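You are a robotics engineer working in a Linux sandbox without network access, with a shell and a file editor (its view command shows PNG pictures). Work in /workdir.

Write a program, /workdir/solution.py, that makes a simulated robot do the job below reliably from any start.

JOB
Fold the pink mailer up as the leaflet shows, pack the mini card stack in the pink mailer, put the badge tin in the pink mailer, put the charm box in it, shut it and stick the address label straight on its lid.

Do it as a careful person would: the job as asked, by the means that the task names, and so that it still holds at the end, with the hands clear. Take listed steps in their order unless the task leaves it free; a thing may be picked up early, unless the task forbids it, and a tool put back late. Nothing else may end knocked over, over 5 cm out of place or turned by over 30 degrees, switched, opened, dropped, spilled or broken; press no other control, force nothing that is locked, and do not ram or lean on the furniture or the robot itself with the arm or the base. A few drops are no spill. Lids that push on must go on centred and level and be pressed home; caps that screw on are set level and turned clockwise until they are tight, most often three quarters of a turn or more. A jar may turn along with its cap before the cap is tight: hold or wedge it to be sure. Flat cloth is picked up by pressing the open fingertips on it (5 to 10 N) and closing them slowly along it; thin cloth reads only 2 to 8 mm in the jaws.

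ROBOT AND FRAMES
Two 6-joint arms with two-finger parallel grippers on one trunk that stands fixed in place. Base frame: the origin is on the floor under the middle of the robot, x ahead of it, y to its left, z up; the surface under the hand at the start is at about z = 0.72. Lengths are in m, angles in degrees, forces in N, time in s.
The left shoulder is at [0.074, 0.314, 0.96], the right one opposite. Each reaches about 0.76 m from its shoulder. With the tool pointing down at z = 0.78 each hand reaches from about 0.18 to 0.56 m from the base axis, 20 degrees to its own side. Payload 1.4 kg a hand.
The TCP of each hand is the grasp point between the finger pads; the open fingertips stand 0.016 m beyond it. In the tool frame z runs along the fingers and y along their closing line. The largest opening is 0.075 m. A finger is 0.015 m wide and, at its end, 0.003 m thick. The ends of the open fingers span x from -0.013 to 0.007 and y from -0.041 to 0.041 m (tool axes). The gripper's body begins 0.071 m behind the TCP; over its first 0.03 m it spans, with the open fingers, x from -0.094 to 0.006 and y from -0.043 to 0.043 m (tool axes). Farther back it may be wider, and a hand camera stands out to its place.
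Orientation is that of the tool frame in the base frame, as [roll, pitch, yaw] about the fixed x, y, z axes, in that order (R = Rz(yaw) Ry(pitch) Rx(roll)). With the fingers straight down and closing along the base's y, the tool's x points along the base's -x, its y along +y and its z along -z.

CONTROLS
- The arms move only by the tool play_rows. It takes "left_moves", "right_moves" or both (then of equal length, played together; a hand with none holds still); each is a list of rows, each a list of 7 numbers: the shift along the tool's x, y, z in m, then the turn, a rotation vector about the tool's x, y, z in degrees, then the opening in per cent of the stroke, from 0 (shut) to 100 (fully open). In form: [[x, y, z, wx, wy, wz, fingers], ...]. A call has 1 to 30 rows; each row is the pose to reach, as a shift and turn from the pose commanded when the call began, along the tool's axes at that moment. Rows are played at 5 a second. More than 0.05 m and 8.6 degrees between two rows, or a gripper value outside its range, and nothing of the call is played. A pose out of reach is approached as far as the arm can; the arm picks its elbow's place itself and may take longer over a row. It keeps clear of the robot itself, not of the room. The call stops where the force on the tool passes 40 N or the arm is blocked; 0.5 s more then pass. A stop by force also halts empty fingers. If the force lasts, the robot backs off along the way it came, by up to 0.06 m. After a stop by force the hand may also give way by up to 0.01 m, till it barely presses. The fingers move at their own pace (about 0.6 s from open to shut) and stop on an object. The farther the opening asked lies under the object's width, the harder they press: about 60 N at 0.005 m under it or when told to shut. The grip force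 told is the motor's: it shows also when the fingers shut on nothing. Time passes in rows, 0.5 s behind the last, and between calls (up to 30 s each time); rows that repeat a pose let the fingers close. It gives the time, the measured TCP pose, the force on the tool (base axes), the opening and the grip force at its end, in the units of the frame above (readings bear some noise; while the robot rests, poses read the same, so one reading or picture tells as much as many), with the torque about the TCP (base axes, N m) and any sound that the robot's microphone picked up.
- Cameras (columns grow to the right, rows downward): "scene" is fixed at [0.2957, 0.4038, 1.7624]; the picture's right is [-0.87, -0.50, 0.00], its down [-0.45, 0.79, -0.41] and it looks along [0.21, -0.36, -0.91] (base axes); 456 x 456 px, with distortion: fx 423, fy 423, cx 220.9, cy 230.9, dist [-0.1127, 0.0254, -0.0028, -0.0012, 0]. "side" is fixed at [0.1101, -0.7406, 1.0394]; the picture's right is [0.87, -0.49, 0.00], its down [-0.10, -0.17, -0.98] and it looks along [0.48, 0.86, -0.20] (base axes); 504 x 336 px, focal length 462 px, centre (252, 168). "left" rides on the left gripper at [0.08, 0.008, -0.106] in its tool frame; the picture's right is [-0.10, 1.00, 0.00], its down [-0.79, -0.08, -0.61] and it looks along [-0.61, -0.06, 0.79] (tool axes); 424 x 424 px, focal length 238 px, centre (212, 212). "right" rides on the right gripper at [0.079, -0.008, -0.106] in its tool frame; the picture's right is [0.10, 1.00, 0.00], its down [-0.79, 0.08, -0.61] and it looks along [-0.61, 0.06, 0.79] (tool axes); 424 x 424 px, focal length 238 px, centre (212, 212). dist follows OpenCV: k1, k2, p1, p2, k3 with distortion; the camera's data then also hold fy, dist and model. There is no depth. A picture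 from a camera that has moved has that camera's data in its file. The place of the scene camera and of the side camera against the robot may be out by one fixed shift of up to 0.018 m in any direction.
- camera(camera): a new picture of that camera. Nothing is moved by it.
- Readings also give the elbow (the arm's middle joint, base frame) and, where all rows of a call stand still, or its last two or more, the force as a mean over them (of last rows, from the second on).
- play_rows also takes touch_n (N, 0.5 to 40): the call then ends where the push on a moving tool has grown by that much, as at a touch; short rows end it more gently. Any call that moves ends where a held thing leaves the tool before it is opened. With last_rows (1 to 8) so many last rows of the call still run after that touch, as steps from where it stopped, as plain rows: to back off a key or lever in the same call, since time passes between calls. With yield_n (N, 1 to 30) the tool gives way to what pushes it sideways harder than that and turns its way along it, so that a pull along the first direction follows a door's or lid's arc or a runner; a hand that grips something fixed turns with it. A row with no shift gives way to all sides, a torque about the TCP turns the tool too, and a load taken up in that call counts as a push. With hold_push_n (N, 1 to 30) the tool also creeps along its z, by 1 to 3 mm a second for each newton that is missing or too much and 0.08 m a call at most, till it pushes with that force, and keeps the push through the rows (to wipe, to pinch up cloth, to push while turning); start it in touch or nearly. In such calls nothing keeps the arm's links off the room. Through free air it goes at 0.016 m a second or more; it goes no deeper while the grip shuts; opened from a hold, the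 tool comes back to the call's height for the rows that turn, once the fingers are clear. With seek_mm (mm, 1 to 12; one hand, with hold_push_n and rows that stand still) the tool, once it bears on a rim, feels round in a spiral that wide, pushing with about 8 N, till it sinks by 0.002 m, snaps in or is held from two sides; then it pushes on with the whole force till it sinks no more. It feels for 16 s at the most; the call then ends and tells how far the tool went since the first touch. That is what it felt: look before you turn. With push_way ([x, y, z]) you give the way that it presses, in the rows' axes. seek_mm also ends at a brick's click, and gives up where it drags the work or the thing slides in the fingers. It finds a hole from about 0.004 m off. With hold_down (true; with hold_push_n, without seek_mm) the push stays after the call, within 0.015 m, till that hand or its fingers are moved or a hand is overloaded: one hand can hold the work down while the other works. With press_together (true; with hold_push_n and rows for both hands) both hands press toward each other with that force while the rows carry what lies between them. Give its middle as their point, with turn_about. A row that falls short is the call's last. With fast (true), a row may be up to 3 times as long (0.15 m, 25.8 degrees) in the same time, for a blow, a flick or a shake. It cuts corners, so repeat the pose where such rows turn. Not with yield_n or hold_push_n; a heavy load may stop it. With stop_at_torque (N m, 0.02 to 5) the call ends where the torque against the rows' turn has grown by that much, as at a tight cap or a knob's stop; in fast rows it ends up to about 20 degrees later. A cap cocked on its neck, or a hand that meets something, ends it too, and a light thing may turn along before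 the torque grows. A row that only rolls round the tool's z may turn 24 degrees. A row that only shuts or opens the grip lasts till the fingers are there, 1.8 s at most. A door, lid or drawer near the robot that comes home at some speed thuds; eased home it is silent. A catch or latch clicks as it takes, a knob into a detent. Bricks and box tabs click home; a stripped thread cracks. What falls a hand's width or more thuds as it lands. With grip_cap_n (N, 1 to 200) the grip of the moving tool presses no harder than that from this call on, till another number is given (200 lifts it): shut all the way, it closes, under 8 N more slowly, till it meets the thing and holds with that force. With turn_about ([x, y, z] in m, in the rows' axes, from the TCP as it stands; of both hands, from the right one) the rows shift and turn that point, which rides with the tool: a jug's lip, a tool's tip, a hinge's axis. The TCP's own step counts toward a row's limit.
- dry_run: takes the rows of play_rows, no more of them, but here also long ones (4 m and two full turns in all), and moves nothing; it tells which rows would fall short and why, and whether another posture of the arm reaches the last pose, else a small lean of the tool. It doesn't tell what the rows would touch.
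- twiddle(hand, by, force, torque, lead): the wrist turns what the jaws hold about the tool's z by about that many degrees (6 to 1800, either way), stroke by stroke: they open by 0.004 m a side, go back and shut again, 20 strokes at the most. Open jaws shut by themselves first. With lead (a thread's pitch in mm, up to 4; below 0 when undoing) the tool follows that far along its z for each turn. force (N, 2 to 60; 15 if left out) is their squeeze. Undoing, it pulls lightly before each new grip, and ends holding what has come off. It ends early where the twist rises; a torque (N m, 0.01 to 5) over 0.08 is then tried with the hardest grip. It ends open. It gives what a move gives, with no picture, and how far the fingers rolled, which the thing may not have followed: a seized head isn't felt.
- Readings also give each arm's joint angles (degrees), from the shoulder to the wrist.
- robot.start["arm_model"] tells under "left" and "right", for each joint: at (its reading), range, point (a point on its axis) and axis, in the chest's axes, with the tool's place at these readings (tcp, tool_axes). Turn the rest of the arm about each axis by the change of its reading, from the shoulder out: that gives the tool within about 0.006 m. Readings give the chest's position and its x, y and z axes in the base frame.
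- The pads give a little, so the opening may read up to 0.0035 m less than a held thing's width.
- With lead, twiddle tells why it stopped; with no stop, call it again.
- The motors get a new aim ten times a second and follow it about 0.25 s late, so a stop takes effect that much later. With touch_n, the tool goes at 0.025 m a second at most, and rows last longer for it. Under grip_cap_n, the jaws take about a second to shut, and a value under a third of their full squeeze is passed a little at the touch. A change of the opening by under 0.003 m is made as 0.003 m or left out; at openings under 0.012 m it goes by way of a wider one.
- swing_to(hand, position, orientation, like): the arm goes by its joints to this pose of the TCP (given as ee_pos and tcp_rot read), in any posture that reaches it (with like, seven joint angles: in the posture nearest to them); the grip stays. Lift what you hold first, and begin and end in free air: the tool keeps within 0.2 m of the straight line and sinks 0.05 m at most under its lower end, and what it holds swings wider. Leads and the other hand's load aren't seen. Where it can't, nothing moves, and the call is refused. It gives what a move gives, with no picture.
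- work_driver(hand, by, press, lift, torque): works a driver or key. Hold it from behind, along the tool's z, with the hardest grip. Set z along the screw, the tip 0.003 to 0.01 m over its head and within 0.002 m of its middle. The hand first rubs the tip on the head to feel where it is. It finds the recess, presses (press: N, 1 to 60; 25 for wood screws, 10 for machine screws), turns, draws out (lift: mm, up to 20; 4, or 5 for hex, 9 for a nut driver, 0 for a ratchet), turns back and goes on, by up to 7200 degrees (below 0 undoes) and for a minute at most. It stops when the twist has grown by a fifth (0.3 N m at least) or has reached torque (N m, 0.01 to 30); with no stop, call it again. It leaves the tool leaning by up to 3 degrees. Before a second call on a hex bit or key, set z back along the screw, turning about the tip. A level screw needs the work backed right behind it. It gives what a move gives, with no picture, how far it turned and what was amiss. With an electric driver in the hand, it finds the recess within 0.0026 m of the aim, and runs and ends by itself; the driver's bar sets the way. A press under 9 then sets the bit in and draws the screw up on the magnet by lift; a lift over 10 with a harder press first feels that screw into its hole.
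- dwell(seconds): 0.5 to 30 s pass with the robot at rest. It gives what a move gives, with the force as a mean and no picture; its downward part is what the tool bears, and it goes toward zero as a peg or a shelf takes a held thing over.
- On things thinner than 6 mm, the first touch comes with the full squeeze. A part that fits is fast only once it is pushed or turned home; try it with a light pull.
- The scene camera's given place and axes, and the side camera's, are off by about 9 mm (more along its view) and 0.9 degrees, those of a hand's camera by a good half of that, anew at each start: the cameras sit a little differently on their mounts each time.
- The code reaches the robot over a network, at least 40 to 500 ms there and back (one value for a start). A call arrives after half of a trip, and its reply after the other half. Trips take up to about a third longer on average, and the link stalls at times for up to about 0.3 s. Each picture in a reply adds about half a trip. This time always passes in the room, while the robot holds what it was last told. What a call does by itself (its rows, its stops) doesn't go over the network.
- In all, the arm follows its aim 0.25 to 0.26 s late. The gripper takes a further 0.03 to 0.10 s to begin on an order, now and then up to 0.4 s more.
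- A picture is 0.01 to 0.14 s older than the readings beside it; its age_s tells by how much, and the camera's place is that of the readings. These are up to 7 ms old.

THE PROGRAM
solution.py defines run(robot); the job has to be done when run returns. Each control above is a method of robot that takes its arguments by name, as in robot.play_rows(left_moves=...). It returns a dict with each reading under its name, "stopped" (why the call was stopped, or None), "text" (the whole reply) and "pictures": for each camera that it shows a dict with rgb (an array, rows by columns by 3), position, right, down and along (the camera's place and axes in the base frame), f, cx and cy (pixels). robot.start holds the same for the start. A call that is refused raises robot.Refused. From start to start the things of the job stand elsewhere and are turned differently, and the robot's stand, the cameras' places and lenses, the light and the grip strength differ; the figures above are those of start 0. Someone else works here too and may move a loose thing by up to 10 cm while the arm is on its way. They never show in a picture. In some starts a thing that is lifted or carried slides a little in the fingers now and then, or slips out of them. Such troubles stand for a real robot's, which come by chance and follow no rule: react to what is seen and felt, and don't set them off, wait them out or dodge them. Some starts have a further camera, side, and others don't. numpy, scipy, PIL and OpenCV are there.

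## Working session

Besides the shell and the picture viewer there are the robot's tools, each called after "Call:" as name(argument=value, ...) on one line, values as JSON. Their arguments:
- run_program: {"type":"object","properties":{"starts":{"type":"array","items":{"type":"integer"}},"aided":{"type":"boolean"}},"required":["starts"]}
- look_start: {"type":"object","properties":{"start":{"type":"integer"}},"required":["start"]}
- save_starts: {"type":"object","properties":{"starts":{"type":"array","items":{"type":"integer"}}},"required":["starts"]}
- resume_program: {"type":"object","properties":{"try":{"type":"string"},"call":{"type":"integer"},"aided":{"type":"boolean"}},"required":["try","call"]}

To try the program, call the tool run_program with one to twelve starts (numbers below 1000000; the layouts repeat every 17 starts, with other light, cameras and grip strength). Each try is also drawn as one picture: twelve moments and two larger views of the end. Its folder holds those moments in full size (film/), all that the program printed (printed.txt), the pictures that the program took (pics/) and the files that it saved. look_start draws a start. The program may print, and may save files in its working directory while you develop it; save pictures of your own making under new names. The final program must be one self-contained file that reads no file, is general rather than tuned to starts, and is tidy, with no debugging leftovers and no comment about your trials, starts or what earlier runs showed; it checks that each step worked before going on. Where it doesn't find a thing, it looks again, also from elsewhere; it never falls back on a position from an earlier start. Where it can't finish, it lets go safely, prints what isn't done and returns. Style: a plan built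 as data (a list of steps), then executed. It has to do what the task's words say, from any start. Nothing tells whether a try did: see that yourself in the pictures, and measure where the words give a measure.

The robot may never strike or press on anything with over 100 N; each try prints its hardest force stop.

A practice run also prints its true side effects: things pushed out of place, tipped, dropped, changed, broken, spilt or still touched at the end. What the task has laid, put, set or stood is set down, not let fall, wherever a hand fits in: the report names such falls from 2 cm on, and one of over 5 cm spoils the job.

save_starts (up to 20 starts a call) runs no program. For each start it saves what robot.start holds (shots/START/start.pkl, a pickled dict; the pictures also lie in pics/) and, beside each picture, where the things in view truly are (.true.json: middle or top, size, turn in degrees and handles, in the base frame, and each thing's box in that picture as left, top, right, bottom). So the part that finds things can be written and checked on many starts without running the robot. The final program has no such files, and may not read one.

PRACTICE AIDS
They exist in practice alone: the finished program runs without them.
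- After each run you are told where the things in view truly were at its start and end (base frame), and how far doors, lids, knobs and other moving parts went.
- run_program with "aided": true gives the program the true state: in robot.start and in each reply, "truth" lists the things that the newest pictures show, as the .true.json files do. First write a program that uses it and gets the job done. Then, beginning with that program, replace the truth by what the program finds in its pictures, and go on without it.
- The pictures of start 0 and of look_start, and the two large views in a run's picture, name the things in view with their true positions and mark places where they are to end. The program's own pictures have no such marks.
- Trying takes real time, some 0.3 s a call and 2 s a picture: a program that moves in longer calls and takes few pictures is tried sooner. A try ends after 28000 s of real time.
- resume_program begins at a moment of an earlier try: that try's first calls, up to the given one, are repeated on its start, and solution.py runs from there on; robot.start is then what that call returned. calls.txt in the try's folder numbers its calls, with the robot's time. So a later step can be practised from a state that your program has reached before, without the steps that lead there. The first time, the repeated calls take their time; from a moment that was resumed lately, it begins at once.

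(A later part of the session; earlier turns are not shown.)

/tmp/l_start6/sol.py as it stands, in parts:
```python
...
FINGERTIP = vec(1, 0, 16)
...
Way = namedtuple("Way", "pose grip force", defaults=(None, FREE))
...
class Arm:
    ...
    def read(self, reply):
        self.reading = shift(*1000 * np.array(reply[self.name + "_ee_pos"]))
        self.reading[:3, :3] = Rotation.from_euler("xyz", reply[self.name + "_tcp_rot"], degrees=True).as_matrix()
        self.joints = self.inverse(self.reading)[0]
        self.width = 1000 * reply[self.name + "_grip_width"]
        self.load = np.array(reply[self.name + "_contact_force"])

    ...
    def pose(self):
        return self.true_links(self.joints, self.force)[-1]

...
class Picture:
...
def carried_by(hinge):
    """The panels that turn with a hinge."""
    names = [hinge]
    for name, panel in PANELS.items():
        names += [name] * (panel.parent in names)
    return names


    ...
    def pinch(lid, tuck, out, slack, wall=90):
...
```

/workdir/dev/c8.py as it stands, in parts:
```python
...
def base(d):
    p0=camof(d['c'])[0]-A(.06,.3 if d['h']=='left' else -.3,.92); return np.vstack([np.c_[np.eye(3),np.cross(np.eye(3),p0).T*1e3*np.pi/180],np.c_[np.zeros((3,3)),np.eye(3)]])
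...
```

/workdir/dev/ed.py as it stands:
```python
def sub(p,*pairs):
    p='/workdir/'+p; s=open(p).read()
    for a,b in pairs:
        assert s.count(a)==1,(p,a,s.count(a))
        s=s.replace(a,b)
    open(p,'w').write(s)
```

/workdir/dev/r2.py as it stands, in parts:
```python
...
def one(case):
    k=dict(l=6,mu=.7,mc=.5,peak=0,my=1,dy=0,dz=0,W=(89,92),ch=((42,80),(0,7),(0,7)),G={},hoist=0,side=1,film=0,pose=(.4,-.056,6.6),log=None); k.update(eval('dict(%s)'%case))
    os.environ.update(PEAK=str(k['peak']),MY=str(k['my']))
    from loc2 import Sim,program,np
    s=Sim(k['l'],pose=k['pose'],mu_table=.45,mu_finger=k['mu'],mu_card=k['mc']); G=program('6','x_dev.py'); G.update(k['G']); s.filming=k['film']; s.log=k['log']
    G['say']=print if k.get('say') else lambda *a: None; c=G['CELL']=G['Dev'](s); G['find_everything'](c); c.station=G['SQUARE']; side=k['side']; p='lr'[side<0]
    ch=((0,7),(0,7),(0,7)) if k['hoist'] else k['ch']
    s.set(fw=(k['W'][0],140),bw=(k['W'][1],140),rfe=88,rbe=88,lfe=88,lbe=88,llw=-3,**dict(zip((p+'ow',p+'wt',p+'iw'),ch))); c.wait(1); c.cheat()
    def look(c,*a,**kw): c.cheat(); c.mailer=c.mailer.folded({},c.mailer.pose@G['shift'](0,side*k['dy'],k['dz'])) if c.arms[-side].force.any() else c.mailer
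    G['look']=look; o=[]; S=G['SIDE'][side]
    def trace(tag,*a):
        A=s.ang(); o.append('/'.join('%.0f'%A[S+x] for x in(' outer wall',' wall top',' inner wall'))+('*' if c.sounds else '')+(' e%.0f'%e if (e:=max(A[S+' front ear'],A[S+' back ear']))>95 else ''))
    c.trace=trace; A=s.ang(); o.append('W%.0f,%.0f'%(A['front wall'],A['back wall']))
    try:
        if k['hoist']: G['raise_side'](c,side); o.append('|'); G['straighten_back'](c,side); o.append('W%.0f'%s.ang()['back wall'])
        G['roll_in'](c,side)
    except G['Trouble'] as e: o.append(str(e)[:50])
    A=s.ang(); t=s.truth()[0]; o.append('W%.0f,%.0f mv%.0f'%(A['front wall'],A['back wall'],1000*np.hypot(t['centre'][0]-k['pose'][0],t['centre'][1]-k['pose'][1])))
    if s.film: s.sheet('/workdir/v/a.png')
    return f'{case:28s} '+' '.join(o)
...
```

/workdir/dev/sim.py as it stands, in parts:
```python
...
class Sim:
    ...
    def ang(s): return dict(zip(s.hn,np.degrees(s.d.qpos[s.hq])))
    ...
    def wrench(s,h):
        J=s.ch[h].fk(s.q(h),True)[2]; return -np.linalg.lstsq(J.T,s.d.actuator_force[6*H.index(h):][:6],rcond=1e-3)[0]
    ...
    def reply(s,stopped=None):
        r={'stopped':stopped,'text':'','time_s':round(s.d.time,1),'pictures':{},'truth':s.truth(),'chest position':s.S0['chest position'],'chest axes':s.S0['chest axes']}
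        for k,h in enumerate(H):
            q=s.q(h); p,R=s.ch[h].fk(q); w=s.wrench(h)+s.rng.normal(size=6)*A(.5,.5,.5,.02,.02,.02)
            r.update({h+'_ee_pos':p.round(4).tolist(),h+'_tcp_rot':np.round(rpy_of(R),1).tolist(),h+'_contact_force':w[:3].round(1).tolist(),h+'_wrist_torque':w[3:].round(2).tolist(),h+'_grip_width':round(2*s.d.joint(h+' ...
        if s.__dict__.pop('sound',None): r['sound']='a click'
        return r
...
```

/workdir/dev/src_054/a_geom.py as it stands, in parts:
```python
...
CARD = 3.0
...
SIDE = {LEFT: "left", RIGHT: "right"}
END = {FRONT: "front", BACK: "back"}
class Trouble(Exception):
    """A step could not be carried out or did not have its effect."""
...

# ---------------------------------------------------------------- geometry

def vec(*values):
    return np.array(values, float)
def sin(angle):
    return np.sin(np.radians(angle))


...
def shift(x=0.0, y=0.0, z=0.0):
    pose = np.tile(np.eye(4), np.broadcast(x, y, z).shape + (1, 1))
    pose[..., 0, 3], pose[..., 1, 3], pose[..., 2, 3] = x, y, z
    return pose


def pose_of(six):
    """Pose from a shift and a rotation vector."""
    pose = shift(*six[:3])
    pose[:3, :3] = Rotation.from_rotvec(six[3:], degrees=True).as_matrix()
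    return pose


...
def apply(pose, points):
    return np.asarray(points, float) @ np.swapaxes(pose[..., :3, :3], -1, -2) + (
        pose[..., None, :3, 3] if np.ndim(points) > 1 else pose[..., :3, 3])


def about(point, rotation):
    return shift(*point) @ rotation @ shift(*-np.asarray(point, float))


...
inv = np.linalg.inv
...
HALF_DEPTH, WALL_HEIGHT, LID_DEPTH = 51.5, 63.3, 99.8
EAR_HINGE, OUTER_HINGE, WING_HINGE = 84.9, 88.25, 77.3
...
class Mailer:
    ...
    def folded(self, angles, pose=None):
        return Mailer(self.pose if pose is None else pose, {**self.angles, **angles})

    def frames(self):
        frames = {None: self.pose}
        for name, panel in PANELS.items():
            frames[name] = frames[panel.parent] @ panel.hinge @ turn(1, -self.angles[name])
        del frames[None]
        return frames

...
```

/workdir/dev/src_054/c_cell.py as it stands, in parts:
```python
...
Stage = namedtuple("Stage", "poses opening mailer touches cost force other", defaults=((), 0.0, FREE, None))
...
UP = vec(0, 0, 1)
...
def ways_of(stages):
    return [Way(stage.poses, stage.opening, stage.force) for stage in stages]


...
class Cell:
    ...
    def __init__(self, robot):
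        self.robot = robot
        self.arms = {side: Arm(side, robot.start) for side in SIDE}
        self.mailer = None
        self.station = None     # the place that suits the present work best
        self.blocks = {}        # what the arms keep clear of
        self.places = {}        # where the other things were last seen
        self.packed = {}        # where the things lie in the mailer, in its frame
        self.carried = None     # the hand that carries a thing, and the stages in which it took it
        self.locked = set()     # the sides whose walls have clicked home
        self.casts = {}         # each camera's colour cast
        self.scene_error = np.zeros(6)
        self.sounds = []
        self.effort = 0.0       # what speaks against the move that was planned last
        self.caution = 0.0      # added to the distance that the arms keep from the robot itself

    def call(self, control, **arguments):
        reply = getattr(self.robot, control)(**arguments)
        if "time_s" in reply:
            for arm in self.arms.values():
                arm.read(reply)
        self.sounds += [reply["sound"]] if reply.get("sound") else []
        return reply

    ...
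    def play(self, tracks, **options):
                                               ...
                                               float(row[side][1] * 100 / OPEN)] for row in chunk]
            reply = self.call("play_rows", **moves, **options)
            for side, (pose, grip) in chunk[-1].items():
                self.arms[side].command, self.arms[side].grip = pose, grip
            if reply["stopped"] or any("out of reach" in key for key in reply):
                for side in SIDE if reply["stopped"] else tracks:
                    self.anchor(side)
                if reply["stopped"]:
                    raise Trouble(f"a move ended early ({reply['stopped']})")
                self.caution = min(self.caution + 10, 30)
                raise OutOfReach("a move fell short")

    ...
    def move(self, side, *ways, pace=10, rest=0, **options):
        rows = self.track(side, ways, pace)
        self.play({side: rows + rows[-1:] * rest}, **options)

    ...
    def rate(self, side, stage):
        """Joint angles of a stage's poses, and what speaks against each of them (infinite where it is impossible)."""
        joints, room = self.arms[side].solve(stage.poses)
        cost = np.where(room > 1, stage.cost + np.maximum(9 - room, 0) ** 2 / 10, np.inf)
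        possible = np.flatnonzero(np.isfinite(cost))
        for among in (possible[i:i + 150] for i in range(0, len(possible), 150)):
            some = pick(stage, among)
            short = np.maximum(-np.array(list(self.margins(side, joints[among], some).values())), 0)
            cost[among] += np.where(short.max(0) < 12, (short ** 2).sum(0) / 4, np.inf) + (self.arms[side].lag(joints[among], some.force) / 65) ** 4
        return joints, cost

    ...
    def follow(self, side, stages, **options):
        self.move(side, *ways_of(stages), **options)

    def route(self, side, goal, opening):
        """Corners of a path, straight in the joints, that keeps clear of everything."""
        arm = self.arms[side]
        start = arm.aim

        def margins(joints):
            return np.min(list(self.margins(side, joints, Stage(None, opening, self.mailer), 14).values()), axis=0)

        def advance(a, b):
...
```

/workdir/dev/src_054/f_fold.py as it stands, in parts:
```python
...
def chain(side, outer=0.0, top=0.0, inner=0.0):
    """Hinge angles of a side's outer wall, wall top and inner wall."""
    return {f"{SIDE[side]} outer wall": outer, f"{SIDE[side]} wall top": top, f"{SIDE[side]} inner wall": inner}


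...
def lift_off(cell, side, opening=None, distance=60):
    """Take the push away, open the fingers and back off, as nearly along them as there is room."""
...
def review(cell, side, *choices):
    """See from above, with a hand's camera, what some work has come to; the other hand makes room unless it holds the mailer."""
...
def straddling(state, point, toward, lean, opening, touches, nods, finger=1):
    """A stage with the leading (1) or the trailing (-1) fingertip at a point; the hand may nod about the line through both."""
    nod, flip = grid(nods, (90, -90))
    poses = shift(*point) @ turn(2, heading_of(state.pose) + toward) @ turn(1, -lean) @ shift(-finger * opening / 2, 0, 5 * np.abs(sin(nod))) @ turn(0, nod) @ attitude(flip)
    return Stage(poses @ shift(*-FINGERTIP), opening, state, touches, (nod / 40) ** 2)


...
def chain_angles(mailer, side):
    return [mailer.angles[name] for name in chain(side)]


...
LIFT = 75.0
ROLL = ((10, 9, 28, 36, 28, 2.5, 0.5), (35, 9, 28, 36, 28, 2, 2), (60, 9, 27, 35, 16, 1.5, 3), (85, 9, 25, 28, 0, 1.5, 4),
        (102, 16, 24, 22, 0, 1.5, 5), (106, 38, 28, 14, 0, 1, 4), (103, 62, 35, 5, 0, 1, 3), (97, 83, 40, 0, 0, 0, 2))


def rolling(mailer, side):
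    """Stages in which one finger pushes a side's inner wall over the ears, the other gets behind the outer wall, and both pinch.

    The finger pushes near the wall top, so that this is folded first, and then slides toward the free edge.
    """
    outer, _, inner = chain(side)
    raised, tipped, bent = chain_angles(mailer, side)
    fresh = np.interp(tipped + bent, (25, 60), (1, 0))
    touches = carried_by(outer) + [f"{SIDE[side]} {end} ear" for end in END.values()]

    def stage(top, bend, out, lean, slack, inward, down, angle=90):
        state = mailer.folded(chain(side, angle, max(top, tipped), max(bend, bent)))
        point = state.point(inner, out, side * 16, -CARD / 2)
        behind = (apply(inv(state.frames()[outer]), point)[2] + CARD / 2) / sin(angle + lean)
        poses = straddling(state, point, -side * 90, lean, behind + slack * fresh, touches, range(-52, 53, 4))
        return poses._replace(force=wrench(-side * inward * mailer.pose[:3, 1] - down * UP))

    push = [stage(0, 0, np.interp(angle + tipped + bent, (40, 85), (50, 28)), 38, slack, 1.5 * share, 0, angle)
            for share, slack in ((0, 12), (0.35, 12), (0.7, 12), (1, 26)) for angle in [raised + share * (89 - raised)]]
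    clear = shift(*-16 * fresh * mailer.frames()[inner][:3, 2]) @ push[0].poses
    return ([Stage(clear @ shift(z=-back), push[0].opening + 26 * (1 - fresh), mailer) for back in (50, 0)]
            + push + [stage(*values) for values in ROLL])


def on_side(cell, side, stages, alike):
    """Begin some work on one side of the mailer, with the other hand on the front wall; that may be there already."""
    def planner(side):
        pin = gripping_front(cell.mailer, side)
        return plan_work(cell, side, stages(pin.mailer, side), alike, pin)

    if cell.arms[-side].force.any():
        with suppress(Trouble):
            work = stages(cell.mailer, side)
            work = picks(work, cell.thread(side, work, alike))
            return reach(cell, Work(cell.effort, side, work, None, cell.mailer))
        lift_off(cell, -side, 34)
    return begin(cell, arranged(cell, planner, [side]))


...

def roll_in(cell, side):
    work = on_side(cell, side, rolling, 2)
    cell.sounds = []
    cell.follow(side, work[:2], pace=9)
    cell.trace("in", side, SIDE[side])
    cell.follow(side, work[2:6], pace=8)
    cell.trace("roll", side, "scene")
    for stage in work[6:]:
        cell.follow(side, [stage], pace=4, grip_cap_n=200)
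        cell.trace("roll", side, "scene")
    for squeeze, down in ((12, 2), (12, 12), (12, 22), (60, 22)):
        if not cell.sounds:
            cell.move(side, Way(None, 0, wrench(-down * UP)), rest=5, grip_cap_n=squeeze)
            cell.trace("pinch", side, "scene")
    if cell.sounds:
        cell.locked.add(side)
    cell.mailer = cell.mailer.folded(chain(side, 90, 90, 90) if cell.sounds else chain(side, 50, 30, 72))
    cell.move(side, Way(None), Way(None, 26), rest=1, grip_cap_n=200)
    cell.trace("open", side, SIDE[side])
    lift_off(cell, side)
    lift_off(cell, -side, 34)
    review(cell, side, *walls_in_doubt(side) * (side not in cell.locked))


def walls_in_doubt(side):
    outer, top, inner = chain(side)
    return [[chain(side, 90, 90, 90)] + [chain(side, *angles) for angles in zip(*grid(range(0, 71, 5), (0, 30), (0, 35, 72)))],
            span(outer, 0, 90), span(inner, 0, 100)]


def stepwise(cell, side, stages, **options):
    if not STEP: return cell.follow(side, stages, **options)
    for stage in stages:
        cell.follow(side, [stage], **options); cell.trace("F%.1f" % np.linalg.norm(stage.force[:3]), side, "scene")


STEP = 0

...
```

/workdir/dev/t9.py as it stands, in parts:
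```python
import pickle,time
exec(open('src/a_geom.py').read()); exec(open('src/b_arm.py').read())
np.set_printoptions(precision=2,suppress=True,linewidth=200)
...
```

```bash
cd /workdir/dev; python3 - <<'E'
from ed import sub
sub('src/a_geom.py',('''

# ---------------------------------------------------------------- geometry''','''

class Slipped(Trouble):
    """The robot ended a move because its fingers lost touch with what they had between them."""


# ---------------------------------------------------------------- geometry'''))
sub('src/c_cell.py',('''                    raise Trouble(f"a move ended early ({reply['stopped']})")''','''                    raise (Slipped if "left the tool" in reply["stopped"] else Trouble)(f"a move ended early ({reply['stopped']})")'''),
('''        self.sounds += [reply["sound"]] if reply.get("sound") else []''','''        self.clicks += "click" in reply.get("text", "")'''),
('''        self.sounds = []\n''','''        self.clicks = 0\n        self.attempt = 0        # how often the present step has failed\n'''),
('''    def route(self, side, goal, opening):''','''    def insist(self, side, *ways, **options):
        """Go through ways in which the fingers may lose touch with the card; the other hand renews its hold when that stops the robot."""
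        holder = self.arms[-side]
        hold = Way(holder.target, holder.grip, holder.force)
        for way in ways:
            for tries_left in (3, 2, 1, 0):
                try:
                    self.move(side, way, **options)
                    break
                except Slipped:
                    if not tries_left:
                        raise
                    self.move(-side, hold, pace=6)

    def route(self, side, goal, opening):'''),
("np.maximum(9 - room, 0) ** 2 / 10","np.maximum(9 - room, 0) ** 2 / 4"))
s=open('/workdir/src/f_fold.py').read()
a=s.index('ROLL = (('); b=s.index('def on_side(')
s=s[:a]+'''ROLL = ((10, 9, 28, 36, 28, 2.5, 0.5), (35, 9, 28, 36, 28, 2, 2), (60, 9, 27, 35, 16, 1.5, 3), (85, 9, 25, 28, 0, 1.5, 4),
        (100, 16, 26, 20, 0, 1.5, 4), (100, 38, 36, 9, 0, 1, 1), (99, 57, 48, -2, 0, 0, 0), (70, 110, 48, -6, 0, 0, -1))
SQUEEZE = 60


def rolling(mailer, side):
    """Stages in which one finger pushes a side's inner wall over the ears, the other gets behind the outer wall, and both pinch.

    The pinch lies deep and draws upward, as the inner wall has to rise for its tab to pass over the base.
    Then the shut fingers press on the wall top, to send the tab down its slot.
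    """
    outer, top, inner = chain(side)
    raised, tipped, bent = chain_angles(mailer, side)
    fresh = np.interp(tipped + bent, (25, 60), (1, 0))
    touches, nods = carried_by(outer) + [f"{SIDE[side]} {end} ear" for end in END.values()], range(-52, 53, 4)

    def stage(tip, bend, out, lean, slack, inward, down, angle=90):
        state = mailer.folded(chain(side, angle, max(tip, tipped), max(bend, bent)))
        point = state.point(inner, out, side * 20, -CARD / 2)
        height, _, gap = apply(inv(state.frames()[outer]), point)
        behind = (gap + CARD / 2) / sin(angle + lean) + (WALL_HEIGHT - height) * max(-sin(lean), 0)
        poses = straddling(state, point, -side * 90, lean, behind + slack * fresh, touches, nods)
        return poses._replace(force=wrench(-side * inward * mailer.pose[:3, 1] - down * UP))

    def press(height, opening, force=0.0):
        state = mailer.folded(chain(side, 90, 80, 100))
        poses = straddling(state, state.point(top, 6, side * 10, -CARD / 2) + height * UP, -side * 90, 0, opening, touches, nods, 0)
        return poses._replace(force=wrench(-force * UP))

    push = [stage(0, 0, np.interp(angle + tipped + bent, (40, 85), (50, 28)), 38, slack, 1.5 * share, 0, angle)
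            for share, slack in ((0, 12), (0.35, 12), (0.7, 12), (1, 26)) for angle in [raised + share * (89 - raised)]]
    clear = shift(*-16 * fresh * mailer.frames()[inner][:3, 2]) @ push[0].poses
    return ([Stage(clear @ shift(z=-back), push[0].opening + 26 * (1 - fresh), mailer) for back in (50, 0)]
            + push + [stage(*values) for values in ROLL] + [press(12, 24), press(12, 0), press(0, 0), press(0, 0, 20)])


'''+s[b:]
a=s.index('def roll_in('); b=s.index('def walls_in_doubt(')
s=s[:a]+'''def roll_in(cell, side):
    work, arm = on_side(cell, side, rolling, 2), cell.arms[side]
    *push, pinch = ways_of(work[2:-4])
    clicks = cell.clicks
    cell.follow(side, work[:2], pace=9)
    cell.trace("in", side, SIDE[side])
    cell.insist(side, *push[:4], pace=8)
    cell.trace("roll", side, "scene")
    for way in push[4:]:
        cell.insist(side, way, pace=4, grip_cap_n=200)
        cell.trace("roll", side, "scene")
    tips = apply(pinch.pose, FINGERTIP)
    for lean, lift in ((0, 0), (-9, 3), (7, 3), (-9, 5), (7, 5)):
        rocked = about(tips, pose_of(np.r_[0, 0, 0, -side * lean * cell.mailer.pose[:3, 0]])) @ pinch.pose
        cell.insist(side, Way(rocked, 0, pinch.force + wrench(lift * UP)), pace=4, rest=4, grip_cap_n=SQUEEZE)
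        cell.trace("pinch", side, "scene")
        if arm.width < 4 * CARD:
            break
    cell.insist(side, Way(None), rest=2, grip_cap_n=200)
    doubled = arm.width < 4 * CARD
    off = (inv(cell.mailer.pose) @ shift(*apply(arm.pose, FINGERTIP)))[1, 3] - side * EAR_HINGE
    cell.move(side, Way(None, 24), rest=2)
    cell.trace("open %.1f" % off, side, SIDE[side])
    cell.mailer = cell.mailer.folded(chain(side, 90, 90, 90) if doubled else chain(side, 54, 58, 40))
    for aside in (0, -2, 2) if doubled else ():
        above, *press = [way._replace(pose=shift(*(off + aside) * cell.mailer.pose[:3, 1]) @ way.pose) for way in ways_of(work[-4:])]
        cell.move(side, *[above] * (not aside), press[0], pace=8, rest=2)
        cell.move(side, *press[1:], pace=4, rest=4)
        cell.trace("press", side, "scene")
        if cell.clicks > clicks:
            break
    lift_off(cell, side)
    lift_off(cell, -side, 34)
    review(cell, side, *walls_in_doubt(side))


'''+s[b:]
open('/workdir/src/f_fold.py','w').write(s)
sub('dev/r2.py',("('*' if c.sounds else '')","('*' if c.clicks else '')+(tag[4:] if tag[:4]=='open' else '')"),("c.trace=trace;","c.trace=lambda tag,*a: tag=='roll' and k.get('q',1) and sum(s.ang()[S+x] for x in(' wall top',' inner wall'))<105 or trace(tag);"))
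E
grep -n "sound\|'text'" sim.py | cut -c1-220
```

```text
129:                if n not in s.latched and abs(th[i[0]]-90)<8 and th[i].sum()>266 and abs(th[i[1]]-90)<float(os.environ.get("CLICK",4)): s.latched.add(n); s.sound='click'
162:        r={'stopped':stopped,'text':'','time_s':round(s.d.time,1),'pictures':{},'truth':s.truth(),'chest position':s.S0['chest position'],'chest axes':s.S0['chest axes']}
166:        if s.__dict__.pop('sound',None): r['sound']='a click'
```

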